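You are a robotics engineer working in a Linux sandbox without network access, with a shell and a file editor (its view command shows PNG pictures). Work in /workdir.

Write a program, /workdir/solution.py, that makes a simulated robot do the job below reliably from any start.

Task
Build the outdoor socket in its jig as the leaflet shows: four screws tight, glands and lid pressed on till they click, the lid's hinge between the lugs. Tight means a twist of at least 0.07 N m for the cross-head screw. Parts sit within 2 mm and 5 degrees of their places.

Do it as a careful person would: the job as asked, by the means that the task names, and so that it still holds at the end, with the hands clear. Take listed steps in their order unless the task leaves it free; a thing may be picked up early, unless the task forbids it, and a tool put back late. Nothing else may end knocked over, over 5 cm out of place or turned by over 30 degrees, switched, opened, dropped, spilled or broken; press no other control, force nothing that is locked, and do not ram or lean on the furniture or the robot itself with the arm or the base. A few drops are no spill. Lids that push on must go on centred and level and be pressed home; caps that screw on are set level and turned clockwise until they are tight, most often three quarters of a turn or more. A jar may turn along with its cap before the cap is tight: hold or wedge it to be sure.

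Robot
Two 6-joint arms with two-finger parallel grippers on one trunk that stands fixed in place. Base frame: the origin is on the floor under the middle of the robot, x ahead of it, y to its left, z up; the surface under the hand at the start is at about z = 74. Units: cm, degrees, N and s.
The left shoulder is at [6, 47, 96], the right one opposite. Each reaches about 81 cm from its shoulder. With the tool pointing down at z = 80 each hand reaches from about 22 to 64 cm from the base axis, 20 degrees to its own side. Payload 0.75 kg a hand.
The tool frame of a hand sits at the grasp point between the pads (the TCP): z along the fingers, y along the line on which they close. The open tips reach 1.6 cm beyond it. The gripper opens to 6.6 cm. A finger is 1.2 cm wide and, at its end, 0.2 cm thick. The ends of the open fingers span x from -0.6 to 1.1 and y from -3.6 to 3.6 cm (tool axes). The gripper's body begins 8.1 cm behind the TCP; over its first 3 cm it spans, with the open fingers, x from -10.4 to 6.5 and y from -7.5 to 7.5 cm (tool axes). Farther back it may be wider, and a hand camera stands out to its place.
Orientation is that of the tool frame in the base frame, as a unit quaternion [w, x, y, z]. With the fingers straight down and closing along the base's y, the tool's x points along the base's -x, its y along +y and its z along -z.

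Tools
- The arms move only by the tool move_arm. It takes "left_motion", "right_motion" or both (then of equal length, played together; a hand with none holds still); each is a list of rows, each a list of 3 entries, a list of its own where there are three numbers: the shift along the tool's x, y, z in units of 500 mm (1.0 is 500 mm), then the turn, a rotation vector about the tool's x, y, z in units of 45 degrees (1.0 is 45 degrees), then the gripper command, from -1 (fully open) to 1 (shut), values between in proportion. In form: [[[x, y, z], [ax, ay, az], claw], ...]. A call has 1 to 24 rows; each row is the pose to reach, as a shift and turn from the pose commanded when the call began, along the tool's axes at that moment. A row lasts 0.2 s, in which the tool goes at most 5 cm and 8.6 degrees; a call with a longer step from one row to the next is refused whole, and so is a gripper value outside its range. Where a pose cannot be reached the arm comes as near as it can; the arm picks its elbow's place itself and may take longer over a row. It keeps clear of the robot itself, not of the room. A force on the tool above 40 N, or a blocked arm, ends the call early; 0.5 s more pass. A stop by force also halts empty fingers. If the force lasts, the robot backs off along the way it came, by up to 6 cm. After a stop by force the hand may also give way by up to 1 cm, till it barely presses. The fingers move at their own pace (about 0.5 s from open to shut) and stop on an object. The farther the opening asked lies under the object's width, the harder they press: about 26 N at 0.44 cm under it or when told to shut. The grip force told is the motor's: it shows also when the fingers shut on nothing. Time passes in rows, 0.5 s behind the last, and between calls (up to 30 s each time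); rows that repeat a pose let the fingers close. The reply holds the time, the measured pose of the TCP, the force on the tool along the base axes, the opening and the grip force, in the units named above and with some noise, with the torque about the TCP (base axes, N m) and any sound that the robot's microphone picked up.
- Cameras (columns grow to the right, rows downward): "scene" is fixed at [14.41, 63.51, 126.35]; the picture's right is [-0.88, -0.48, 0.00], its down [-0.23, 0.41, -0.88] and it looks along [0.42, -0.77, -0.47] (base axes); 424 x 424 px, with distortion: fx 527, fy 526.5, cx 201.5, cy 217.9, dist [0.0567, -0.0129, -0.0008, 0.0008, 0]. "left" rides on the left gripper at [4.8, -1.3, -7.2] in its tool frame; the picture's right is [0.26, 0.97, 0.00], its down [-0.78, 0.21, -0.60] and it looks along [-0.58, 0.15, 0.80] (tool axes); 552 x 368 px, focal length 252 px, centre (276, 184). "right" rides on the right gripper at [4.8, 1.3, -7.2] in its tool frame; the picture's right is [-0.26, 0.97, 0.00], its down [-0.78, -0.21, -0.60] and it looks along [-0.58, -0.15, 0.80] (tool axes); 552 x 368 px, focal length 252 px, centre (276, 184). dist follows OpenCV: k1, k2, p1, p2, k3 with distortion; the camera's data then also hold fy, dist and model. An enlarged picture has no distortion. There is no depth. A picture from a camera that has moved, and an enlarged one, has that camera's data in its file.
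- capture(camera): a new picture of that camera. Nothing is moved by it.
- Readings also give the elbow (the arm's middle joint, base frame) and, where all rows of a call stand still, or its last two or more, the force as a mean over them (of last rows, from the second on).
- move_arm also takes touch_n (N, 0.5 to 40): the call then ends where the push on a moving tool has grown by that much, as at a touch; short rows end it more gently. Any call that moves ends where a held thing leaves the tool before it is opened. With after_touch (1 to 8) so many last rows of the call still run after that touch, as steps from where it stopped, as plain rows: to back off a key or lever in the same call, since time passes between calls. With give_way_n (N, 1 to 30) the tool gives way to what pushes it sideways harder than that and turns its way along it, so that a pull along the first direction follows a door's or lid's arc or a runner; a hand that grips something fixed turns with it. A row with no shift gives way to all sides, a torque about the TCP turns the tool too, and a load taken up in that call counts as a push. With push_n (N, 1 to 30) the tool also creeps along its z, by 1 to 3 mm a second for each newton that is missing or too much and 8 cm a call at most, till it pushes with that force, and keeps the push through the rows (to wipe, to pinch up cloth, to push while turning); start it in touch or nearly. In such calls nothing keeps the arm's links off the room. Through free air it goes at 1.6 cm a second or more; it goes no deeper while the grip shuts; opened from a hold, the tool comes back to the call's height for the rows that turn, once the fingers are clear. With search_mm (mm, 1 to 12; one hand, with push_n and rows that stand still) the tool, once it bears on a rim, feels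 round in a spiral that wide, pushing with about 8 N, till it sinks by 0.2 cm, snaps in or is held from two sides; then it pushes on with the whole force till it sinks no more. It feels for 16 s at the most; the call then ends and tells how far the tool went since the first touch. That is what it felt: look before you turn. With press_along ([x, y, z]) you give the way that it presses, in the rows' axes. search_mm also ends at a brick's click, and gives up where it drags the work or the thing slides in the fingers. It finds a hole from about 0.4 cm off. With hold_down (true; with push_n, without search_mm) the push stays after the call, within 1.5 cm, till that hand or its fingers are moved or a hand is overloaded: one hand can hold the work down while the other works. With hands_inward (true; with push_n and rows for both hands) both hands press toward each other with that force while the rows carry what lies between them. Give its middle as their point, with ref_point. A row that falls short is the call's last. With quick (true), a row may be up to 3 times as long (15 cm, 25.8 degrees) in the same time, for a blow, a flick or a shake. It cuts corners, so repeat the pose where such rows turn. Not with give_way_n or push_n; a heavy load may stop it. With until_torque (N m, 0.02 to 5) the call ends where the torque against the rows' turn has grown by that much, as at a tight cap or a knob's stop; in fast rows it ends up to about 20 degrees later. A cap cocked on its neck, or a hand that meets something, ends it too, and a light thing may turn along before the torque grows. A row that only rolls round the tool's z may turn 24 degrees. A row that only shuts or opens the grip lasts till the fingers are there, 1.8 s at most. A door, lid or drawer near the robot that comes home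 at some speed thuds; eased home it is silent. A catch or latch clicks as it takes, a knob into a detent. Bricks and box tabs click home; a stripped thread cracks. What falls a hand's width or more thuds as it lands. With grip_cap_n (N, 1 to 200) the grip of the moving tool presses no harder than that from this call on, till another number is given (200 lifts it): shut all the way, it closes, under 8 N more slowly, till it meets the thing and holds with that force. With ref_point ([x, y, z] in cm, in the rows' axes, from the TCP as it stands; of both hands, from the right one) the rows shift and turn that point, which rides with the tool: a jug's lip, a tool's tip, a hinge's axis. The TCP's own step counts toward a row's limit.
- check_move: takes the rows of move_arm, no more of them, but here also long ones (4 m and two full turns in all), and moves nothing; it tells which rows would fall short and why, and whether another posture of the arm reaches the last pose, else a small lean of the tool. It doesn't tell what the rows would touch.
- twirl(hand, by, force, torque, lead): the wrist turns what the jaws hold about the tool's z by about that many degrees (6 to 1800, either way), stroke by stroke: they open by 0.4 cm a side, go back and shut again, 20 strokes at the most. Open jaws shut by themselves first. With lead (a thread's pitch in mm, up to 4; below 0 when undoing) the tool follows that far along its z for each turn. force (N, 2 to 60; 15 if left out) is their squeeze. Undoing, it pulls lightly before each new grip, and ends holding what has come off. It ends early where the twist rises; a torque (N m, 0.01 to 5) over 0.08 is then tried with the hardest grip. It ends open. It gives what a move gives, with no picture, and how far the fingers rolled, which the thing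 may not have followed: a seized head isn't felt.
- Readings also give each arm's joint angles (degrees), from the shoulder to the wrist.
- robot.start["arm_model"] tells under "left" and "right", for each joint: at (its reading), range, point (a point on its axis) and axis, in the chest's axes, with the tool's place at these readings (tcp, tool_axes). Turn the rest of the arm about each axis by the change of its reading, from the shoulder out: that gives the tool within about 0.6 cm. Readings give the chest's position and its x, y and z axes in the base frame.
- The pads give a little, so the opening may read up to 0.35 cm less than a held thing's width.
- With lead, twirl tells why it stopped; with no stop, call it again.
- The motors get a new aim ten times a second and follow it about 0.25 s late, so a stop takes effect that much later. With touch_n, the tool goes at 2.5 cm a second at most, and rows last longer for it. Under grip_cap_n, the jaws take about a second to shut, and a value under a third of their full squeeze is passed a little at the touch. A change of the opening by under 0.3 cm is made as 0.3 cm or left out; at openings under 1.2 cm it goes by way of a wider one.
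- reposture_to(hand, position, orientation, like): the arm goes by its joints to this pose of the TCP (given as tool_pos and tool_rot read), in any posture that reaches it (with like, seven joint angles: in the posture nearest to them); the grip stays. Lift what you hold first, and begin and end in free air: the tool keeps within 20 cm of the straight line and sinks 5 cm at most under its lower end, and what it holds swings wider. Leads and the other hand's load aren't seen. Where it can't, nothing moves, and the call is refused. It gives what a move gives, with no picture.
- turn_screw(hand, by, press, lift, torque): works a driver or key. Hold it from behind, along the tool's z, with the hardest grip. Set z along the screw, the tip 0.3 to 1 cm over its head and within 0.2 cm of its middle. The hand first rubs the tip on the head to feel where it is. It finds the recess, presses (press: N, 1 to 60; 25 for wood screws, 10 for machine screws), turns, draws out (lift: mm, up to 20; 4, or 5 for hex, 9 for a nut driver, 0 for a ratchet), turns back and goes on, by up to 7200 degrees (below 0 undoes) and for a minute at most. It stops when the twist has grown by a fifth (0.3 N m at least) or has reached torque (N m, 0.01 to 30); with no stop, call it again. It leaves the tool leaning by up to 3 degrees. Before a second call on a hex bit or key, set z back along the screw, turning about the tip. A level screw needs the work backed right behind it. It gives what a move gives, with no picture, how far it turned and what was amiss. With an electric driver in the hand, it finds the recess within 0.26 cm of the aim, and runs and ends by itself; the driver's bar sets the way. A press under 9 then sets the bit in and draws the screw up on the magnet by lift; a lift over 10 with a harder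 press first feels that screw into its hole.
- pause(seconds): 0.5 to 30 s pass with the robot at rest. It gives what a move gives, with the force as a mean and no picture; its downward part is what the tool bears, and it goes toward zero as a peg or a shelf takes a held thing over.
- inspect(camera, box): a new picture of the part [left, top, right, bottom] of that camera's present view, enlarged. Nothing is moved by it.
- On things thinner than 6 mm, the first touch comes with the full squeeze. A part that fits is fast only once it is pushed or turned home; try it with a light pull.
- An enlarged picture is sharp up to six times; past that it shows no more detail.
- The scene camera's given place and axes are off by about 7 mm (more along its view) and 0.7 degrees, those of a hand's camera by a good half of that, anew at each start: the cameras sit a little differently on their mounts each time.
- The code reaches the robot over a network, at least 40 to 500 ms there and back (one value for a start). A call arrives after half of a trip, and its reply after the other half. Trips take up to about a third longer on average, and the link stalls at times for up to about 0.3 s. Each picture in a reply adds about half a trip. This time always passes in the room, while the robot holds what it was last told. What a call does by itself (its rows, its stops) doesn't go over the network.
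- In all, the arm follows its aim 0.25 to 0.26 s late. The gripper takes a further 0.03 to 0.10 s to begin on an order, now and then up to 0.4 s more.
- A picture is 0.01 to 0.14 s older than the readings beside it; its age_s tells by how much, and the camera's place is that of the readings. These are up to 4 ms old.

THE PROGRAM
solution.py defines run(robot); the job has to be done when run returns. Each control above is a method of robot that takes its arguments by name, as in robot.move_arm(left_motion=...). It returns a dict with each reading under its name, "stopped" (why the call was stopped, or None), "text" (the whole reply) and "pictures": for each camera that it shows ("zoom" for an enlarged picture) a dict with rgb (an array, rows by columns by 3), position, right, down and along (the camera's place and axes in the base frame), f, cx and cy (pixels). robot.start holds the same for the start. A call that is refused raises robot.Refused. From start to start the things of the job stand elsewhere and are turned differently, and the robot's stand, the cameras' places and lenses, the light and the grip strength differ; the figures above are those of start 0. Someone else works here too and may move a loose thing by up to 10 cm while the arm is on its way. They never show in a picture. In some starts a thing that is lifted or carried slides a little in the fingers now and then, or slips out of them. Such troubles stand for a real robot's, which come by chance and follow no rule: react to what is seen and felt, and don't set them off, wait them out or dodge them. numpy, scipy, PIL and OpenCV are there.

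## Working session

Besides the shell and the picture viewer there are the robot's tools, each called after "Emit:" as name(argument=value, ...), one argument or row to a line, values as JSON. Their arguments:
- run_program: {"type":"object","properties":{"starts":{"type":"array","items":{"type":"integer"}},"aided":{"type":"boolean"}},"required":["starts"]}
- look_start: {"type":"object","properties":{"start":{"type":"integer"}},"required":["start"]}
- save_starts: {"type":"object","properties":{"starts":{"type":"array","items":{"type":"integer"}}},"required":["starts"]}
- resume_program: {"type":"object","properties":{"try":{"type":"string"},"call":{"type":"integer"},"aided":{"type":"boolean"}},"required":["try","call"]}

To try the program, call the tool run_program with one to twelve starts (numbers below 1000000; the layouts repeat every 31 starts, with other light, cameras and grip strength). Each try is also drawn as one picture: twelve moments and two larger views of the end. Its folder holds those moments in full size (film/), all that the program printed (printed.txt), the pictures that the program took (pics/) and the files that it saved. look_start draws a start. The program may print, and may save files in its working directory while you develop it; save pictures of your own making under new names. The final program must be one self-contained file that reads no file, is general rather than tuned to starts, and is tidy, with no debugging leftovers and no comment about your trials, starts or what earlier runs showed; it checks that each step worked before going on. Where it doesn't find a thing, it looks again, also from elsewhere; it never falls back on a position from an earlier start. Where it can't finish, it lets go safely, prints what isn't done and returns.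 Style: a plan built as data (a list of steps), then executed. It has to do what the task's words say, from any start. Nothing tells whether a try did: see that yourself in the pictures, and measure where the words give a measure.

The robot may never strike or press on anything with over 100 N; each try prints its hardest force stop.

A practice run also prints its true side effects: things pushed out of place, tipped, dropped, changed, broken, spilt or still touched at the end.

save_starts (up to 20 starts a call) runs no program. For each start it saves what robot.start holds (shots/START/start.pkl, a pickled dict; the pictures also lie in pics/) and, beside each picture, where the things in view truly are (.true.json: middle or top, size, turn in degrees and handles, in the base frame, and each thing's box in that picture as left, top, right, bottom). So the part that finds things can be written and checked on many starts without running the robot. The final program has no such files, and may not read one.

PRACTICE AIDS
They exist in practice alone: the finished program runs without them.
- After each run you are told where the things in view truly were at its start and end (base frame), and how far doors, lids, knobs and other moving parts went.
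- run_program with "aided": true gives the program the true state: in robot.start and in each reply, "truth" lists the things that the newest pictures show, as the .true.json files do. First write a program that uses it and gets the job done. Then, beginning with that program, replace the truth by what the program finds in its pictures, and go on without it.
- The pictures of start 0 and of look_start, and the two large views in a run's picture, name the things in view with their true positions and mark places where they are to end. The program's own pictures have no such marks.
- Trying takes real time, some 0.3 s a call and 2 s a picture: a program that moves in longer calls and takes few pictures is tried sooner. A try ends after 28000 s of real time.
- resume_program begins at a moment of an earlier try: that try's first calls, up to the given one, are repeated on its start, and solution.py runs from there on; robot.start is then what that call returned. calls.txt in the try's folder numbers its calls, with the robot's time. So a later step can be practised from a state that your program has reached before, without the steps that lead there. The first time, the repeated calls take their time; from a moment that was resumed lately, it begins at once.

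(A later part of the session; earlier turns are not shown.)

```bash
cd /workdir && export OMP_NUM_THREADS=1 OPENBLAS_NUM_THREADS=1 && cp -r src /tmp/src_ctx24a && python3 dev/clean.py && wc -l src/*.py && cat src/70_eyes.py
```

```text
attrs never read set()
globals never read []
2602 lines; over 120: 0 prints 3
    97 src/10_geom.py
   144 src/20_shape.py
   232 src/30_vision.py
   150 src/40_parts.py
   374 src/50_arm.py
   380 src/60_cell.py
   391 src/70_eyes.py
   213 src/80_hands.py
   144 src/83_driver.py
   448 src/85_job.py
    21 src/88_plan.py
    22 src/90_run.py
  2616 total

# ---------------------------------------------------------------- looking

# Where a hand goes to look over the bench: side, TCP, heading and lean.
LOOKOUTS = [('right', (33, -12, 105), 0, 0), ('right', (36, -27, 106), 0, 0), ('left', (33, 12, 105), 0, 0),
            ('left', (38, 25, 104), 0, 0), ('right', (42, -8, 103), 10, 8), ('left', (46, 12, 103), -10, 8),
            ('right', (26, -14, 106), 0, -10), ('left', (25, 20, 106), 0, -10), ('left', (34, 4, 102), -30, 10),
            ('right', (34, -4, 102), 35, 10), ('right', (32, -24, 105), -25, 5), ('left', (34, 26, 104), 25, 5)]
# How a hand is held to look at one spot: its lean, and its being flipped.
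STARES = [(23, True), (35, True), (10, True), (0, False), (15, False), (30, False)]
# The materials against which a thing of each colour still stands out.
CONTRASTS = {'white': ('slate', 'brown', 'blue'), 'blue': ('slate', 'brown', 'white', 'steel'),
             'dark': ('white',), 'brown': ()}


def colour_masks(rgb, table):
    """Which pixels are blue, white, dark or brown beside the table's wood."""
    c = np.log(rgb + 8)
    c -= np.median(c[table], 0)
    cool, light, green = c[..., 2] - c[..., 0], c[..., 1], c[..., 2] - c[..., 1]
    blue = (cool > 1.0) & (green > 0.55)
    return {'blue': blue, 'white': (cool > 0.22) & (light > -0.55) & ~blue,
            'dark': (cool > 0) & (light < -0.55) & ~blue,
            'brown': (light < -0.5) & (c[..., 0] - light > 0.03) & (cool < 0.45)}


def leaflet_mask(white, far):
    """In a map of the bench: the white areas that run on far across its back, and all that is behind them."""
    labels = cv2.connectedComponents(white.astype(np.uint8))[1]
    margin = cv2.erode((white & far).astype(np.uint8), np.ones((1, 13)), borderValue=0) > 0
    return cv2.dilate(np.maximum.accumulate(np.isin(labels, labels[margin])).astype(np.uint8), np.ones((3, 3))) > 0


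class Eyes(Bench):
    """Finds the things in the pictures of the hands' cameras."""

    def calibrate(self, arm):
        """Finds how the camera sits on the hand from the fingers' outline, against the brightest that was behind it."""
        data = dict(self.robot.start['pictures'][arm.side])
        for k, (_, position, heading, lean) in enumerate(look for look in LOOKOUTS if look[0] == arm.side):
            self.travel(arm, pose(position, pointing(heading, lean)))
            data['rgb'] = np.maximum(data['rgb'], self.snap(arm).rgb)
            fit = refine(Picture(data), make_fingers(OPEN), inv(arm.camera), prior=spread(0.6, 1.0, 0.6, 0.6),
                         widths=(14, 10, 7, 4, 2, 1, 0.8), spacing=2)
            print('  calib', arm.side, fit.score, untwist(inv(arm.camera) @ inv(fit.T)))  # DEV
            if fit.score > 0.95 - 0.04 * k and norm(rotvec(fit.T @ arm.camera)) < 2:
                arm.camera = inv(fit.T)
                return
        raise Trouble('the %s fingers do not show clearly' % arm.side)

    def snap(self, arm, points=None, margin=0.5):
        """A new picture, enlarged on these points."""
        box = np.r_[0, 0, arm.lens.size]
        if points is not None:
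            C = apply(inv(arm.T @ arm.camera), points)
            u = np.clip(arm.lens.pixels(C), 0, arm.lens.size)
            half = (u.max(0) - u.min(0)) / 2 + margin * arm.lens.f / max(C[:, 2].mean(), 3)
            half = np.clip((half / arm.lens.size).max(), 1 / 12, 0.5) * arm.lens.size
            middle = np.clip((u.max(0) + u.min(0)) / 2, half, arm.lens.size - half)
            box = np.r_[middle - half, middle + half]
        return Picture(self.robot.inspect(camera=arm.side, box=[int(round(v)) for v in box])['pictures']['zoom'])

    def around(self, arm, thing, T):
        """The shapes that may hide a thing at T or lie behind it, in the camera's frame."""
        view = inv(arm.T @ arm.camera)
        shapes = [(make_fingers(round(arm.width, 2)), inv(arm.camera))]
        sight = apply(view @ T, thing.shape.centre)
        things = [(t, t.T) for t in self.placed(*(t for t, _ in thing.holds))]
        for t, place in things + [(a.held, a.T @ a.grip) for a in self.arms if a.held]:
            centre = apply(view @ place, t.shape.centre)
            spans = np.degrees(t.radius / norm(centre) + thing.radius / norm(sight))
            if t is not thing and angle_between(centre, sight) < 1.2 * spans:
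                shapes.append((t.shape, view @ place))
        return shapes

    def match(self, arm, pic, thing, guesses, reach, prior, look=None):
        """The pose within `reach` of one of the guesses that suits the picture best, in the camera's frame."""
        view = inv(arm.T @ arm.camera)
        scale = pic.f / max(apply(view @ guesses[0], thing.shape.centre)[2], 3)
        grain = float(np.clip(0.03 * thing.radius * scale, 1, 6))
        fine = max(0.028 * scale, 1.2)
        others = self.around(arm, thing, guesses[0])
        look = look or (LYING_SCREW if thing.shape is SCREW and abs(guesses[0][2, 2]) < 0.5 else thing.look)
        starts = [(view @ T, view @ T) for T in guesses]
        width = max(0.6 * reach * scale, 2)
        if width > 2.5 * grain or len(guesses) > 3:
            starts = sweep(pic, look, [T for T, _ in starts], reach * scale, others, grain, keep=3)
            width = 2.2 * grain
        widths = np.geomspace(width, max(0.6 * grain, 1), 3)
        fits = [(refine(pic, look, T, others, prior, mean, widths), mean) for T, mean in starts]
        if not fits:
            return Fit(view @ guesses[0])
        best, mean = max(fits, key=lambda f: f[0].score * f[0].count / (f[0].count + 15))
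        best = refine(pic, look, best.T, others, prior, mean, (max(0.35 * grain, fine), fine), spacing=3)
        if len(guesses) > 1 and best.score > 0.4:
            quarters = [best.T @ turned(Z * a) for a in range(0, thing.period, 90)]
            best = max([refine(pic, look, T, others, prior, T, (2 * fine, fine), 3) for T in quarters],
                       key=lambda f: f.evidence, default=best)
        whole = pic.pixels(apply(best.T, thing.spots))
        hidden = cast(others, pic.rays(whole))[0] < apply(best.T, thing.shape.centre)[2] - thing.radius
        best.shown, best.merit = np.mean(pic.holds(whole) & ~hidden), best.evidence / (thing.radius * scale)
        return best

    @staticmethod
    def play(thing, slack, turn):
        """Covariance of a thing's pose, if it may have slid by `slack` and turned by `turn`."""
        sway = 0.1 if thing.fixed else 6 if thing.askew else 1
        return inv(spread(slack / 2 + 0.01, 0.04 * sway, 0.4 * sway, turn / 2 + 0.05, thing.up))

    def anchor(self, arm, thing, fit):
        """Corrects the arm by what is known of a thing's pose, and a loose thing's pose by the arm.

        Gives False if a fixed thing is seen where it cannot be.
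        """
        seen, noise = arm.camera @ fit.T, inv(fit.info + 1e-4 * np.eye(6))
        now, eye = arm.T @ seen, (arm.T @ arm.camera)[:3, 3]
        if not thing.period:                   # screws and holes are too small to show their distance but roughly
            open_height = (thing.fallen or thing.askew) and not (thing.fixed or thing.tumbled) and norm(seen[:3, 3]) < 8
            height = now[2, 3] if open_height and abs(now[2, 3] - thing.T[2, 3]) > 0.3 else thing.T[2, 3]
            place = eye + (now[:3, 3] - eye) * (height - eye[2]) / (now[2, 3] - eye[2])
            thing.put(pose(place, levelled(now, thing.up) if thing.tumbled else thing.T))
            return True
        if thing.fixed:
            agrees = arm.correct(seen, noise, thing.T, self.play(thing, 0, 0)) is not None
            if not agrees:
                arm.forget()
            return agrees
        known = levelled(pose(np.r_[now[:2, 3], thing.T[2, 3]], now), thing.up)
        likeliest = arm.correct(seen, noise, known, self.play(thing, 40, 100))
        thing.put(now if likeliest is None else likeliest)
        return True

    def locate(self, arm, thing, slack=0.0, turn=0.0):
        """Looks at a thing that should lie within `slack` cm and `turn` degrees of where it is thought to."""
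        arm.age()
        doubt = arm.doubt(thing.T)
        reach = 3 * blur(doubt) + slack
        pic = self.snap(arm, apply(thing.T, thing.look.points), reach + 0.2)
        yaws = np.arange(-(turn // 8), turn // 8 + 1) * 8 if thing.period or thing.tumbled else [0]
        prior = inv(3 * doubt + self.play(thing, slack, turn))
        if thing.tumbled and not thing.period:
            prior += spread(np.inf, 0.05, np.inf, np.inf, thing.up)
        fit = self.match(arm, pic, thing, thing.spun(thing.T, yaws), reach, prior)
        enough = min(0.36 + 0.08 * reach + (not thing.fixed), thing.sure)
        return fit.score >= enough and fit.count >= 35 and self.anchor(arm, thing, fit)

    def regard(self, arm, slack=0.1, turn=1.0):
        """Looks how the part lies in the fingers."""
        thing, T = arm.held, arm.T @ arm.grip
        pic = self.snap(arm, apply(T, thing.focus), 0.7)
        fit = self.match(arm, pic, thing, [T], 2 * slack, spread(slack, slack, turn, turn))
        if fit.score < SURE + 0.05:
            moved = self.match(arm, pic, thing, [T], 0.8, spread(0.4, 0.4, 8, 8))
            between_fingers = abs(apply(arm.camera @ moved.T @ inv(arm.grip), TIP)[1]) < 0.25
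            if between_fingers and moved.evidence > fit.evidence + 0.08 * fit.count:
                fit = moved
        found = fit.score > SURE and fit.count > 40
        if found:
            arm.grip = arm.camera @ fit.T
        return found

    def regard_screw(self, arm):
        """Looks whether the held screw has swung about its head.  Gives its angle to the vertical."""
        screw, T = arm.held, arm.T @ arm.grip
        head = apply(T, -0.2 * Z)
        swings = [pose(head, rot(arm.T[:3, 1] * angle)) @ pose(-head) @ T for angle in range(-90, 91, 15)]
        pic = self.snap(arm, np.vstack([apply(swung, screw.spots) for swung in swings]))
        fits = [self.match(arm, pic, screw, [swung], 0.25, spread(0.12, 0.12, 6, 6)) for swung in swings]
        fit = max(fits, key=lambda f: f.evidence * (1.3 if f is fits[len(fits) // 2] else 1))
        print('  swing %.2f n%d ev %.0f tilt %.0f' % (fit.score, fit.count, fit.evidence, angle_between((arm.T @ arm.camera @ fit.T)[:3, 2], Z)))  # DEV
        if fit.score > SURE + 0.05 and fit.count > 100:        # little of it may show past the fingers
            arm.grip = arm.camera @ fit.T
        return angle_between((arm.T @ arm.grip)[:3, 2], Z)

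    def ground(self, places, thing):
        """The height at which a thing would come to lie at each of these places."""
        eye = np.array([45, 0, 1000.0])
        below = [(t.shape, pose(-eye) @ t.T) for t in (self.jig, self.stand, self.block, self.box, self.insert)
                 if t in self.placed(thing)]
        return eye[2] + (TABLE - eye[2]) * np.minimum(cast(below, at_height(places, TABLE) - eye)[0], 1)

    def spots(self, arm, pic, thing):
        """Places on the bench where the picture has a patch of the thing's colour and size."""
        view, cell = inv(arm.T @ arm.camera), 0.5
        grid = np.stack(np.meshgrid(np.arange(20, BACK, cell), np.arange(-60, 60, cell), indexing='ij'), -1)

        def pixels(z):
            return pic.pixels(apply(view, np.dstack([grid, np.broadcast_to(z, grid.shape[:2])])))

        rays = pic.rays(np.mgrid[2:pic.size[1]:4, 2:pic.size[0]:4].reshape(2, -1).T[:, ::-1])
        _, material, owner = cast([(make_fingers(round(arm.width, 2)), inv(arm.camera))] +
                                  [(t.shape, view @ t.T) for t in self.placed(thing) if t.colour], rays)
        hidden = (owner >= 0) & ~np.isin(material, [MATERIAL[m] for m in CONTRASTS[thing.colour] if thing.fallen])
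        hidden = cv2.dilate(hidden.reshape((pic.size[1] + 1) // 4, -1).astype(np.uint8), np.ones((3, 3)))
        hidden = cv2.resize(hidden, tuple(pic.size), interpolation=cv2.INTER_NEAREST) > 0
        u = pixels(TABLE)
        u = u[pic.holds(u)].astype(int)
        u = u[~hidden[u[:, 1], u[:, 0]]]
        if len(u) < 50:
            return []
        mask = colour_masks(pic.smooth, (u[:, 1], u[:, 0]))[thing.colour] & ~hidden
        if thing.fallen:
            body, base = apply(thing.rests[0], thing.shape.points), self.ground(grid.reshape(-1, 2), thing)
        else:
            body, base = thing.shape.solids[0].points, np.full(grid.size // 2, thing.height)
        base = base.reshape(grid.shape[:2])
        u = pixels(base + body[:, 2].mean()).astype(np.float32)
        top = cv2.remap(mask.astype(np.float32), u[..., 0], u[..., 1], cv2.INTER_LINEAR)
        if thing.fallen and thing.colour == 'white' and thing is not self.box:
            top[leaflet_mask(top > 0.4, grid[..., 0] > 58)] = 0
        size = np.sqrt(np.prod(np.ptp(body[:, :2], axis=0))) / cell
        top = cv2.morphologyEx(top, cv2.MORPH_CLOSE, np.ones((int(min(size, 10)) | 1,) * 2), borderValue=0)
        patch = cv2.GaussianBlur(top, (0, 0), 0.35 * size) - 0.8 * cv2.GaussianBlur(top, (0, 0), 0.9 * size)
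        if thing.fallen:
            patch /= 1 + (norm(grid - thing.last_seen[:2], axis=2) / 25) ** 2
        found = []
        while len(found) < 5 and patch.max() > (0.05 if thing.fallen else 0.09):
            best = np.unravel_index(patch.argmax(), patch.shape)
            patch[norm(grid - grid[best], axis=2) < max(size * cell, 2)] = 0
            found.append(flat(*grid[best], base[best]))
        return found

    def likely(self, arm, pic, thing):
        """Poses at which a wide picture may show the thing, the best first."""
        fits = [self.match(arm, pic, thing, thing.facings(T, 12), 1 + 0.4 * thing.radius, spread(3, 1.5, 3, 10))
                for T in self.spots(arm, pic, thing)]
        fits = sorted((f for f in fits if f.shown > 0.6 and f.score > 0.4), key=lambda f: -f.score)
        return [arm.T @ arm.camera @ f.T for f in fits[:2]]

    def discover(self, arm, pic, thing):
        """Looks for a thing in a wide picture, and makes sure of it in an enlarged one."""
        for T in self.likely(arm, pic, thing):
            close = self.snap(arm, apply(T, thing.shape.points), 1.2)
            prior = inv(3 * arm.doubt(T) + inv(spread(3, 3, 1, 10)))
            fit = self.match(arm, close, thing, thing.facings(T, 10), 1.0, prior)
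            seen = arm.T @ arm.camera @ fit.T
            upright = angle_between(seen[:3, 2], Z) < 10 and abs(seen[2, 3] - thing.height) < 3.5
            if fit.score > SURE and fit.shown > 0.6 and upright:
                fit.T = fit.T @ turned(Z * (wrap(yaw_of(seen), thing.period) - yaw_of(seen)))
                thing.T = pose(Z * thing.height)
                if thing is self.jig:
                    self.square_up(arm, fit)
                else:
                    self.anchor(arm, thing, fit)
                return

    def leaning(self, arm, pic, thing, poses, reach):
        """The best fit for a thing that hangs askew on something, and so lies higher than in one of these poses."""
        def askew(T):
            middle = apply(T, thing.shape.centre)
            sight = middle - (arm.T @ arm.camera)[:3, 3]
            return [pose(middle + sight / sight[2] * 0.4 * thing.radius, rot(np.r_[tilt, 0])) @ pose(-middle) @ F
                    for tilt in np.vstack([ring(15, 6), ring(32, 10)]) for F in thing.facings(T, 18)]

        prior = spread(2, 2, 12, 12)
        fit = max((self.match(arm, pic, thing, askew(T), reach, prior) for T in poses), key=lambda f: f.evidence)
        if thing is not self.box:
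            return fit
        seen, centre = arm.T @ arm.camera @ fit.T, thing.shape.centre          # its outline is nearly that of a cube
        sides = [seen @ pose(centre, R) @ pose(-centre) for R in Rotation.create_group('O').as_matrix()]
        return max([fit, *(self.match(arm, pic, thing, [T], 0.6, prior) for T in sides)], key=lambda f: f.evidence)

    def lying(self, arm, thing, spot, rests):
        """Looks how a thing lies near a spot.  Gives the best fit, and its rest among these unless it is askew."""
        def clear(fit):
            return fit.evidence > 0.42 * fit.count and fit.shown > 0.6 and fit.merit > 1.2 * thing.clarity

        reach = 1 + 0.3 * thing.radius
        pic = self.snap(arm, apply(spot, prism(ring(thing.radius, 8), 0, thing.radius)), reach)
        fits = [(self.match(arm, pic, thing, thing.facings(spot @ rest, 12), reach,
                            spread(2, thing.radius ** 2 / 20, 1.5, 10, rest[2, :3])), rest) for rest in rests]
        fit, rest = max(fits, key=lambda f: f[0].evidence)
        beside = self.room(np.array([[*spot[:2, 3], TABLE + 1, 0]]), self.placed(), False) < 0.8 * thing.radius
        if (beside or thing.losses > 2) and not clear(fit):
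            askew = self.leaning(arm, pic, thing, [spot @ rest for rest in rests], reach)
            if clear(askew) and askew.evidence > fit.evidence + 0.05 * askew.count:
                return askew, None
        return fit, rest

    def recover(self, arm, pic, thing):
        """Looks for a part that may have fallen on any of its sides, on top of something or into its seat.

        If it does not show well enough, gives the place that is worth a better look, if any.
        """
        def middle(fit):
            return apply(arm.T @ arm.camera @ fit.T, thing.shape.centre)

        seat, thing.askew = self.jig.T @ thing.seat, True
        spots = [(spot, thing.rests + thing.sunk) for spot in self.spots(arm, pic, thing)]
        mouth = pose(seat[:3, 3] + 0.6 * seat[:3, 2] * (1, 1, 0))
        if norm((seat[:3, 3] - thing.last_seen)[:2]) < 10:
            spots.insert(1, (mouth, [pose(R=seat)]))
        best, rest = Fit(np.eye(4)), None
        for spot, rests in spots:
            fit, found = self.lying(arm, thing, spot, rests)
            twin = any(t.shape is thing.shape and norm(t.middle - middle(fit)) < 0.7 * thing.radius
                       for t in self.placed())
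            if fit.merit > best.merit and not twin:
                best, rest = fit, None if spot is mouth else found
            if best.merit > 2 * thing.clarity:
                break
        if best.merit < 1.2 * thing.sure or best.shown < 0.6:
            return middle(best) if best.merit > 0.5 * thing.sure else None
        thing.T = seen = arm.T @ arm.camera @ best.T
        if rest is not None:
            rest = max(thing.alike(rest), key=lambda alike: alike[2, :3] @ seen[2, :3])
            floors = TABLE, *self.ground(thing.middle[None, :2], thing)
            height = min(floors, key=lambda z: abs(z + rest[2, 3] - seen[2, 3]))
            thing.T = pose(Z * height) @ rest
            self.anchor(arm, thing, best)
        return None

    def viewpoints(self, point, distance):
        """Arms with postures from which their cameras look down on a point from different sides, the steepest first."""
        found, best = [], []
        for arm, (lean, flipped), heading in itertools.product(self.arms, STARES, range(-60, 91, 30)):
            R = pointing(heading * arm.sign, lean) @ rot(Z * 180 * flipped)
            sight = R @ arm.camera[:3, :3] @ unit(np.array([0, -0.25, 1]))
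            q = arm.solve(pose(point - distance * sight - R @ arm.camera[:3, 3], R), spare=5)
            if q is not None and not arm.held and self.room(self.balls(arm, q, OPEN), self.placed()) > 2.5:
                found.append((angle_between(sight, -Z) + 0.1 * arm.apart(q, arm.q), sight, arm, q))
        for view in sorted(found, key=lambda f: f[0]):
            if all(angle_between(view[1], other[1]) > 20 for other in best):
                best.append(view)
        return [view[2:] for view in best[:2]]

    def search(self, things):
        """Looks for these things from one place after another, first where they were last, till all are found."""
        def lost():
            return [t for t in things if t.T is None]

        places = [t.last_seen for t in lost() if t.last_seen is not None]
        views = [view for place in places for view in self.viewpoints(place, 26)]
        views += [(getattr(self, side), pose(position, pointing(heading, lean)))
                  for side, position, heading, lean in LOOKOUTS]
        while views and lost():
            arm, view = views.pop(0)
            if not arm.held and arm.claw > -1:
                self.open_hand(arm, OPEN)
            try:
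                self.travel(arm, view)
            except NoWay:
                continue
            arm.age()
            if self.jig.fixed and self.in_view(arm, self.jig, arm.T) > 0.45:
                self.locate(arm, self.jig)
            pic = self.snap(arm)
            for thing in (t for t in things if t.T is None):
                hint = (self.recover if thing.fallen else self.discover)(arm, pic, thing)
                if hint is not None and len(places) < 5 and all(norm(hint - place) > 4 for place in places[1:]):
                    places.append(hint)
                    views[:0] = self.viewpoints(hint, 19)
        for thing in lost():
            thing.fallen = bool(thing.rests) and thing.last_seen is not None
            thing.losses += 1
        if lost():
            raise Missing('could not find the ' + ', the '.join(t.name for t in lost()))

    def review(self, parts):
        """Looks over the bench with the fixed camera.  Gives those of the loose parts that have left their places."""
        pic, moved = Picture(self.robot.capture(camera='scene')['pictures']['scene']), []
        view = inv(pic.T)
        u = pic.pixels(apply(view, at_height(RELAYS, TABLE)))
        masks = colour_masks(pic.smooth, tuple(u[pic.holds(u)].astype(int).T[::-1]))
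        bare = ~(masks['blue'] | masks['white'] | masks['dark'])
        for part in parts:
            outline = cv2.convexHull(pic.pixels(apply(view @ part.T, part.shape.points)).astype(np.int32))
            window = cv2.fillConvexPoly(np.zeros(bare.shape, np.uint8), outline, 1)
            shown = masks[part.colour] & (cv2.dilate(window, np.ones((21, 21))) > 0)
            print('  review', part.name, window.sum(), shown.sum(), None if part.patch is None else (part.patch.sum(), bare[part.patch].mean().round(2)))  # DEV
            if part.patch is not None and bare[part.patch].mean() > 0.35:
                part.lose()
                moved.append(part)
            elif shown.sum() > 0.25 * window.sum():
                part.patch = shown
        return moved

    def square_up(self, arm, fit):
        """Takes the jig, which is bolted square to the bench, as the measure of all places and directions."""
        seen, self.jig.fixed = arm.camera @ fit.T, True
        square = flat(*(arm.T @ seen)[:2, 3], PLATE)
        found = arm.correct(seen, inv(fit.info), square, self.play(self.jig, 40, 0), np.inf)
        self.jig.T = flat(*found[:2, 3], PLATE)

    @staticmethod
    def in_view(arm, thing, tool):
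        """The share of a thing that the camera sees past the fingers and what they hold, with the tool at that pose."""
        points = apply(inv(tool @ arm.camera) @ thing.T, thing.spots)
        shapes = [(make_fingers(round(arm.width, 2)), inv(arm.camera))]
        shapes += [(arm.held.shape, inv(arm.camera) @ arm.grip)] if arm.held else []
        return np.mean(arm.lens.holds(arm.lens.pixels(points)) & (cast(shapes, points)[2] < 0))
```

```bash
cd /workdir && cat src/85_job.py src/88_plan.py src/90_run.py
```

```text
# ---------------------------------------------------------------- the job

# Strokes to and fro across a hole.
SEEKING = np.vstack([[0, 0], ring(0.18, 5)[[0, 2, 4, 1, 3]], ring(0.35, 7)[[0, 3, 6, 2, 5, 1, 4]]])
# Places along the foot of the terminal strip where it may be pushed, each with the direction that it faces.
SHOVES = [(s * np.array(p), s * out) for s in (-1, 1)
          for p, out in (((1.7, 0, 0), X), ((-1.1, 0.8, 0), Y), ((0, 0.8, 0), Y), ((1.1, 0.8, 0), Y))]


class Job(Driving):
    """The steps of the leaflet."""

    errand = None
    retried = False
    shoves = 0

    def calibrate_cameras(self):
        for arm in self.arms:
            self.calibrate(arm)

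    def calibrate_arms(self):
        """Finds the jig and looks at it from several places."""
        self.search([self.jig])
        for side, position, heading, lean in LOOKOUTS:
            arm, T = getattr(self, side), pose(position, pointing(heading, lean))
            if self.in_view(arm, self.jig, T) > 0.7 and blur(arm.doubt(self.jig.T, arm.solve(T))) > 0.2:
                self.travel(arm, T)
                self.locate(arm, self.jig)

    def survey(self):
        self.search(self.things[:8])

    def put_away(self, arm):
        if arm.held is self.driver:
            self.stow_driver()
        elif arm.held:
            self.put_down(arm)

    def fetch(self, part, aside=False, goals=()):
        """Gets a part into a hand that can take it to its seat or a goal, or else puts it `aside`.

        Gives the arm, the grip and the pose to bring it to.
        """
        for arm in self.arms:
            if arm.held is not part:
                self.put_away(arm)
        arm = self.holder(part)
        self.retried = bool(arm) and not self.retried
        if arm:
            self.travel(arm, arm.lifted)
            self.regard(arm, 0.3, 4)
            if not self.retried:
                self.put_down(arm)
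                if part.T is not None:
                    part.lose()
        for _ in range(14):
            if not self.holder(part):
                loose = [t for t in self.placed(part) if t in (self.box, self.strip, self.insert, self.lid)]
                self.search([self.carrier(part), *self.review([t for t in loose if not t.fixed])])
                self.errand = self.plan(part, aside, goals)
                if not self.errand and goals:
                    break
                if not self.errand:
                    self.make_way(part)
                    continue
                if not self.pick(self.errand[0], part, self.errand[1]):
                    continue
            arm, grip, goal, last = self.errand
            if not last:
                self.set_down(arm, grip, goal)
            if last or aside:
                return arm, grip, goal
        raise Trouble('could not get hold of the ' + part.name)

    def make_way(self, part):
        """Puts aside what keeps the hands from a part or its seat, or else rakes the part out of its corner."""
        for other in (self.strip, self.gasket, self.insert, self.lid):
            if other is not part and other.T is not None and not other.fixed:
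                T, other.T = other.T, None
                helps = self.plan(part)
                other.T = T
                if helps and self.plan(other, True):
                    self.fetch(other, True)
                    return
        seats = part.alike(self.jig.T @ part.seat)
        if self.carrier(part) is not part or not self.choices(part, part.grips, seats, True):
            raise Trouble('there is no way to bring the %s to its place' % part.name)
        if part in self.screws and part.losses < 2:            # it is easily mistaken: look again first
            part.lose()
            raise Trouble('no hand gets at ' + part.name)
        self.rake(part)
        self.stow_driver()

    def sight_jig(self, arm, goal):
        """Unless the arm is known well in that posture, corrects it from one nearby in which the jig shows well."""
        def merit(T):
            q = arm.solve(T, goal, spare=1)
            if q is None or self.room(self.balls(arm, q, arm.width), self.placed()) < 1.5:
                return -np.inf
            return min(self.in_view(arm, self.jig, T), 0.6) - 0.006 * arm.apart(q, goal)

        shifts = itertools.product((-8, -4, -2, 0, 2, 4), range(-8, 9, 4), (0, 3, 7))
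        views = [pose(shift) @ arm.tool(goal) for shift in shifts]
        for T in sorted(views, key=merit, reverse=True)[:4]:
            print('  doubt %.2f' % blur(arm.doubt(self.jig.T, goal)))  # DEV
            if blur(arm.doubt(self.jig.T, goal)) > 0.16 and merit(T) > -np.inf:
                self.travel(arm, arm.solve(T, goal))
                if not self.locate(arm, self.jig):
                    arm.forget()

    def check_grip(self, arm, T):
        """Makes sure that the held part has not turned so far in the grip that the hand would meet something at T."""
        q = arm.solve(T, arm.q)
        if q is not None and arm.held is not self.driver:
            balls = self.balls(arm, q, arm.width, False)
            if self.room(balls[balls[:, 3] > 0], self.placed()) < -0.7:
                self.retried = True
                raise Trouble('the %s has turned in the fingers' % arm.held.name)

    def line_up(self, arm, seat, height, reference, within=0.08):
        """Brings the held part to rest on the axis of its seat, that far from it."""
        part, way, place = arm.held, -seat[:3, 2], inv(reference.T) @ seat
        for attempt in range(6):
            self.regard(arm)
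            if not self.locate(arm, reference) and reference is not self.bore and blur(arm.doubt(seat)) > 0.2:
                raise Trouble('the %s does not show' % reference.name)
            T, point = reference.T @ place @ pose(Z * height) @ inv(arm.grip), apply(arm.grip, Z * part.shape.low[2])
            print('  line up', arm.off(T, point).round(2), rotvec(arm.T @ inv(T)).round(1))  # DEV
            self.check_grip(arm, T)
            square = norm(rotvec(arm.T @ inv(T))) < 1.2 + attempt / 5
            if square and arm.near(T, way, point, within * 1.2 + attempt ** 2 / 100, 0.25):
                return T, point
            arm.settle(T, way, point, within * (1 + attempt / 4))
        raise Trouble('the %s cannot be lined up' % part.name)

    def bring(self, part):
        """Fetches a part and holds it before its seat."""
        arm, grip, seat = self.fetch(part)
        poses = [seat @ pose(Z * height) @ inv(arm.grip) for height in (part.lift, grip.drop)]
        self.check_grip(arm, poses[1])
        way = arm.through(poses)
        if way is not None:
            self.sight_jig(arm, way[0])
        self.travel(arm, *poses)
        return arm, grip, seat

    def leave(self, arm, grip, seat, away=4.0):
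        """Lets go of a part at its seat and backs off."""
        part = self.release(arm, grip.loose)
        part.T, part.fixed = seat, True
        arm.go(pose(seat[:3, 2] * away) @ arm.T, step=0.6, rest=2)
        arm.jaws(OPEN)

    def sits(self, arm, part, seat):
        """Looks whether a part lies in its seat, and notes where it is.  None if it does not show."""
        if not self.locate(arm, self.jig):
            return None
        pic = self.snap(arm, apply(part.T, part.shape.points), 1.0)
        if part in self.screws:
            fit, enough = self.match(arm, pic, part, [seat], 0.2, spread(0.15, 0.02, 6, 4), STANDING_SCREW), 0.47
            if fit.score < enough:                             # it may have stuck higher up in its hole
                stuck, enough = pose(Z * 0.8) @ seat, 0.6
                fit = self.match(arm, pic, part, [stuck], 0.4, spread(0.3, 0.1, 6, 6), STANDING_SCREW)
        else:
            fit, enough = self.match(arm, pic, part, [part.T], 0.6, spread(0.3, 0.3, 6, 4)), min(part.sure, 0.55)
        if fit.score < enough or fit.count < 60:
            return None
        seen = arm.T @ arm.camera @ fit.T
        sight = (seen - arm.T @ arm.camera)[:3, 3]
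        misjudged = np.clip((seat - seen)[:3, 3] @ unit(sight), *np.array([-0.0008, 0.0008]) * (sight @ sight))
        off = untwist(inv(seat) @ pose(misjudged * unit(sight)) @ seen)
        print('  misfit', part.name, off)  # DEV
        part.fixed = all(np.less([norm(off[:2]), abs(off[2]), norm(off[3:])], part.misfit))
        part.T, part.askew = seat if part.fixed else seen, not part.fixed
        return part.fixed

    def verify(self, part):
        """Makes sure that a part lies in its seat; in doubt, from other sides too.  The strip need only be near it."""
        seat, seen = part.T, False
        for arm, q in [(self.errand[0], None), *self.viewpoints(part.middle, 18)]:
            if q is not None:
                self.travel(arm, q)
            seen |= self.sits(arm, part, seat) is not None
            if seen and (part.fixed or part is self.strip):
                return
        if not seen:
            part.lose(fallen=True)
        raise Trouble('the %s does not sit right' % part.name)

    def fit(self, part, seat_it):
        """Brings a part, seats it in its own way and makes sure of it.  The jig is then known by the big ones too."""
        if not part.fixed:
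            seat_it(*self.bring(part))
        self.verify(part)
        if part in (self.box, self.gasket, self.insert):
            self.jig.hold(self.jig.holds + [(part, inv(self.jig.T) @ part.T)])

    @staticmethod
    def work_in(arm, seat, point, depth, step=0.2):
        """Brings the held part along its seat's axis to `depth` of it, wriggling it where it catches."""
        T, way, strokes, arm.heard = seat @ inv(arm.grip), -seat[:3, 2], SEEKING @ seat[:3, :2].T, ''
        for _ in range(3):
            short = arm.feel(T, way, 0.3, point, 4, step)
            aim = max(short - 0.6, 0)
            if short > depth and not arm.wriggle(pose(-way * aim) @ T, way, point, strokes, max(depth - aim, 0.3), 3):
                break
            if -arm.off(T, point) @ way < depth:
                return
        arm.go(pose(-way * arm.held.lift) @ T, step=0.4)
        raise Trouble('the %s does not go in' % arm.held.name)

    def press_home(self, arm, way, point, forces):
        """Pushes ever harder till there is a click."""
        T = arm.T
        for force in forces:
            arm.push([way * force * k for k in (0.7, 0.85, 1)], point, T)
            print('   press', force, arm.off(T, point).round(2), arm.force.round(1))  # DEV
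            if 'snap' in arm.heard:
                break
        arm.push([way * force * k for k in (0.6, 0.3, 0)], point, arm.T)
        return 'snap' in arm.heard

    def poke(self, arm, spot):
        """Presses down on a spot under the hand with the shut fingers till there is a click."""
        point = min((TIP + X * x for x in (-0.48, 0.48)), key=lambda p: apply(arm.T, p)[2])
        T = pose(spot - apply(arm.T, point)) @ arm.T
        arm.jaws(0)
        arm.settle(pose(Z * 0.9) @ T, point=point, within=0.15)
        arm.feel(T, -Z, 0.3, point)
        clicked = self.press_home(arm, -Z, point, (10, 15, 20, 25, 30, 34))
        arm.go(pose(Z * 4) @ T, step=0.6, rest=2)
        arm.jaws(OPEN)
        return clicked

    def seat_box(self, arm, grip, seat):
        _, point = self.line_up(arm, seat, 5.9, self.jig, 0.1)
        self.work_in(arm, seat, point, 0.4, step=0.4)
        self.leave(arm, grip, seat)

    def lay_strip(self, arm, grip, seat):
        """Lets the strip go over its pocket: lower down the fingers have no room to open."""
        self.line_up(arm, seat, 4.0, self.jig, 0.12)
        self.line_up(arm, seat, grip.drop, self.jig, 0.04)
        self.leave(arm, grip, seat, 5.0)

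    def strip_astray(self):
        """How far the strip is turned from its seat if it is in the box, as it is if it vanished there; else None."""
        strip, seat = self.strip, self.jig.T @ self.strip.seat
        if self.holder(strip) or not self.box.fixed:
            return None
        try:
            self.search([strip])
        except Missing:
            if norm((strip.last_seen - seat[:3, 3])[:2]) > 12:
                raise
            return 180
        if norm((strip.middle - seat[:3, 3])[:2]) < 3:
            return min(norm(rotvec(inv(T) @ strip.T)) for T in strip.alike(seat))
        return None

    def empty_box(self):
        """Takes the box out of the jig and tips the strip out of it, low over the table."""
        box, strip = self.box, self.strip
        self.detach(box)
        box.fixed, self.shoves = False, 0
        strip.T, strip.last_seen, strip.fallen, strip.losses = None, box.middle, True, 0
        tipped = [pose(Z * 2.5) @ box.resting(128 * axis) for axis in (X, Y)]
        arm, _, T = self.fetch(box, goals=[T for relay in self.relays(box, tipped) for T in box.alike(relay)])
        tool = T @ inv(arm.grip)
        self.travel(arm, pose(Z * 3) @ tool, tool)
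        arm.go(tool, rest=8)
        strip.T = flat(*apply(T, Z * BOX_HEIGHT)[:2], TABLE)
        arm.go(pose(Z * 3) @ tool)
        self.put_down(arm)
        strip.lose()

    def place_strip(self):
        """Gets the strip into its pocket.  If it has come to lie in the box the wrong way, it is first tipped out."""
        if self.holder(self.box):
            self.put_down(self.holder(self.box))
        astray = self.strip_astray()
        if astray is not None and (astray > 40 or self.shoves > 20):
            self.empty_box()
            astray = None
        if self.box not in dict(self.jig.holds):
            self.fit(self.box, self.seat_box)
        if astray is None:
            self.fit(self.strip, self.lay_strip)
        if not self.strip.fixed:
            self.nudge_strip()

    def nudge_strip(self):
        """Pushes the strip, which has caught on the rim of its pocket, with the driver's bit till it drops in."""
        def tool(tip, z):
            return pose(apply(seat, np.r_[np.clip(tip[:2], -2.25, 2.25), z]), upright) @ inv(arm.grip)

        strip = self.strip
        seat = min(strip.alike(self.jig.T @ strip.seat), key=lambda T: norm(rotvec(inv(T) @ strip.T)))
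        arm = self.holder(self.driver) or self.take_driver()
        upright, _ = self.stance(arm, seat[:3, 3])
        self.travel(arm, tool(X, 7.5))
        for k in range(12):
            self.regard(arm)
            if self.sits(arm, strip, seat):
                break
            self.shoves += 1
            now = inv(seat) @ strip.T
            spot, out = max(SHOVES, key=lambda s: (apply(now, s[0]) - s[0]) @ (s[1] * (1, 1.6, 0) + 0.5 * Z))
            over = max((apply(now, spot) - spot) @ out, 0)
            touch = apply(now, spot + Z) + 0.28 * out
            start, end = touch + 0.3 * out, touch - (over + 0.06 + 0.01 * k) * out
            print('  shove', spot, 'over %.2f' % over, start.round(2), end.round(2))  # DEV
            tip = arm.grip[:3, 3]
            arm.go(tool(start, 3.2), rest=2)
            arm.settle(tool(start, 2.3), point=tip, within=0.1)
            arm.go(tool(start, 0.75), step=0.3, rest=2)
            print('   down', arm.off(tool(start, 0.75), tip).round(2), arm.force)  # DEV
            arm.go(tool(end, 0.75), step=0.08, rest=2)
            print('   end', arm.off(tool(end, 0.75), tip).round(2), arm.force)  # DEV
            arm.go(tool(start, 0.9), step=0.2)
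            arm.go(tool(start, 3.2), step=0.5, rest=2)
        arm.go(tool(X, 3.2))
        arm.go(tool(X, 7.5), rest=2)
        if not strip.fixed:
            raise Trouble('the terminal strip does not drop into its pocket')

    def press_in(self, gland):
        if gland.fixed:
            return
        arm, grip, seat = self.bring(gland)
        _, point = self.line_up(arm, seat, 1.2, self.jig, 0.06)
        self.work_in(arm, seat, point, 0.6)
        if not self.press_home(arm, -seat[:3, 2], point, (10, 14, 18, 22, 26)):
            arm.go(seat @ pose(Z * gland.lift) @ inv(arm.grip), step=0.4)
            raise Trouble('the %s did not click' % gland.name)
        self.leave(arm, grip, seat, gland.lift)

    def seat_gasket(self, arm, grip, seat):
        self.line_up(arm, seat, 1.3, self.jig, 0.12)
        self.line_up(arm, seat, grip.drop, self.jig, 0.06)
        self.leave(arm, grip, seat)

    def seat_insert(self, arm, grip, seat):
        self.line_up(arm, seat, 3.5, self.jig, 0.2)
        _, point = self.line_up(arm, seat, 2.0, self.jig, 0.05)
        self.work_in(arm, seat, point, 0.9)
        self.leave(arm, grip, seat)

    def holds_screw_well(self, arm, grip):
        """Whether the screw shows in the fingers, and has not swung far from where the grip should hold it."""
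        return max(self.regard_screw(arm), angle_between(arm.grip[:3, 2], grip.T[2, :3])) < 30 and self.regard(arm)

    def seat_screw(self, arm, grip, seat):
        """A screw pivots easily in the fingers: its tip is only rubbed sideways, and lifted to go ahead or back."""
        self.hole.T = pose(seat[:3, 3] - Z * 0.8)
        self.locate(arm, self.jig)
        self.locate(arm, self.hole, 0.15)
        for k, ahead in enumerate((0.04, 0.04, 0.14, -0.06, 0.22, -0.14)):
            if (k or arm.held.fallen or arm.held.askew) and not self.holds_screw_well(arm, grip):
                self.retried = True
                break
            aim = self.hole.T[:3, 3] + ahead * unit(arm.T[:3, 2] * (1, 1, 0)) + 0.8 * Z
            above, point = self.line_up(arm, pose(aim, seat), 1.5, self.hole, 0.04)
            T = pose(-Z * 1.5) @ arm.adopt(above, -Z, point)
            short = arm.feel(T, -Z, 0.0, point, force=2.0, step=0.25)
            if short > 0.9 and arm.wriggle(pose(Z * 0.72) @ T, -Z, point, np.outer((0, -0.2, 0.2), T[:3, 1]), 0.18, 2):
                short = arm.feel(T, -Z, 0.0, point, force=2.0, step=0.25)
            strokes = at_height(0.8 * SEEKING[:6], 0)
            sunk = short < 0.32 or short < 0.9 and arm.wriggle(T, -Z, point, strokes, min(short - 0.18, 0.3), 2)
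            if sunk and self.regard_screw(arm) < 50:
                self.leave(arm, grip, seat)
                return
            arm.go(pose(Z * 1.8) @ T, step=0.4, rest=2)
        raise Trouble('%s does not go into its hole' % arm.held.name)

    def drive(self, screw):
        """Runs a screw in till the driver's clutch clicks."""
        arm = self.holder(self.driver) or self.take_driver()
        hole = apply(self.jig.T, screw.seat[:3, 3])
        head, _ = self.stance(arm, hole)
        self.travel(arm, pose(Z * 2) @ head @ inv(arm.grip))
        if self.locate(arm, self.jig) and self.locate(arm, screw, 0.2):
            head[:2, 3] += np.clip(screw.T[:3, 3] - hole, -0.08, 0.08)[:2]
        _, tip = self.line_up(arm, head, 0.6, self.jig, 0.15)
        T = head @ inv(arm.grip)
        for _ in range(4):
            arm.settle(pose(-Z * 0.1) @ T, point=tip, within=0.08, depth=0.15)
            if arm.feel(T, -Z, 1.0, tip, force=1.5) < -0.15 and arm.near(T, Z, tip, 0.27, 1.0):    # in the recess
                break
        arm.heard, forces = '', np.linspace(2, 12, 5)
        for _ in range(8):
            arm.push([-Z * force for force in forces], tip, pose(Z * arm.off(T, tip)[2]) @ T, rest=10)
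            forces = [12]
            if 'click' in arm.heard:
                break
        sunk = arm.near(pose(-Z * 0.8) @ T, Z, tip, 0.3, 0.25)
        print('   drive', arm.off(T, tip), arm.force)  # DEV
        arm.push([-Z * 6, -Z * 2], tip)
        unwound = arm.T @ arm.grip @ turned(Z * 3) @ inv(arm.grip)
        arm.go(unwound, step=0.3, rest=2)
        arm.go(pose(Z * 1.8) @ unwound, step=0.25, rest=2)
        if 'click' not in arm.heard or not sunk:
            raise Trouble('%s did not run in tight' % screw.name)
        screw.T = pose(hole - Z * 0.43)

    def stow_driver(self):
        arm = self.holder(self.driver)
        if not arm:
            return
        self.bore.T = self.block.T
        mouth, _ = self.stance(arm, self.bore.T[:3, 3], -Z * BORE_DEPTH, yaw_of(self.block.T) + np.arange(-15, 16, 3))
        for aside in (0, 1.5, -1.5, 3):
            self.travel(arm, mouth @ pose((abs(aside), aside, 2.5)) @ inv(arm.grip))
            self.regard(arm)
            if self.locate(arm, self.bore, 1.2):
                break
        else:
            raise Trouble('the hole in the tool block does not show')
        _, tip = self.line_up(arm, pose(self.bore.T[:3, 3], mouth), 0.8, self.bore, 0.12)
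        self.work_in(arm, pose(self.bore.T[:3, 3] - Z * BORE_DEPTH, mouth), tip, 0.9, step=0.4)
        arm.sag -= arm.give(arm.q, -Z * DRIVER_WEIGHT, TIP)
        arm.push([np.zeros(3)])
        self.release(arm, OPEN)
        self.driver.T = pose(self.bore.T[:3, 3] - Z * BORE_DEPTH, levelled(self.driver.T))
        self.driver.askew = True
        arm.go(arm.T @ pose(-Z * 7), rest=2)

    def seat_lid(self, arm, grip, seat):
        self.line_up(arm, seat, 1.8, self.jig, 0.15)
        _, point = self.line_up(arm, seat, 0.9, self.jig, 0.05)
        self.work_in(arm, seat, point, 0.37)
        self.leave(arm, grip, seat)
        self.lid.fixed = False
        if 'snap' not in arm.heard and not self.poke(arm, apply(seat, Z * 0.95)):
            raise Trouble('the lid did not click')
        self.lid.fixed = True

    def clear_hands(self):
        for arm in self.arms:
            self.park(arm)

    def give_up(self):
        """Puts down what the hands hold and takes them clear."""
        for arm in self.arms:
            with contextlib.suppress(Trouble, self.robot.Refused):
                self.put_away(arm)
                self.park(arm)


# ---------------------------------------------------------------- the plan

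def make_plan(job):
    """The steps in the leaflet's order: what each is for, its method and that method's arguments."""
    return [
        ('see how the cameras sit', job.calibrate_cameras),
        ('find the jig and see how the arms read', job.calibrate_arms),
        ('find the parts and the driver', job.survey),
        ('set the box into the jig', job.fit, job.box, job.seat_box),
        ('lay the terminal strip into its pocket', job.place_strip),
        *[('press in the ' + gland.name, job.press_in, gland) for gland in job.glands],
        ('lay the gasket on the box', job.fit, job.gasket, job.seat_gasket),
        ('set the insert on the gasket', job.fit, job.insert, job.seat_insert),
        *[('stand %s in its hole' % screw.name, job.fit, screw, job.seat_screw) for screw in job.screws],
        *[('drive %s tight' % job.screws[k].name, job.drive, job.screws[k]) for k in (0, 3, 1, 2)],
        ('put the driver back', job.stow_driver),
        ('press the lid on', job.fit, job.lid, job.seat_lid),
        ('take the hands clear', job.clear_hands),
    ]


def attempt(job, task, step, arguments):
    """Does a step, and again if it goes wrong.  Tells whether it worked in the end."""
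    for _ in range(10):
        try:
            step(*arguments)
            return True
        except (Trouble, job.robot.Refused) as trouble:
            print('Trying to %s: %s' % (task, trouble))
    return False


def run(robot):
    job = Job(robot)
    plan = make_plan(job)
    for number, (task, step, *arguments) in enumerate(plan):
        if not attempt(job, task, step, arguments):
            job.give_up()
            print('Not done: ' + '; '.join(left[0] for left in plan[number:]))
            return
    print('The socket is built.')
```

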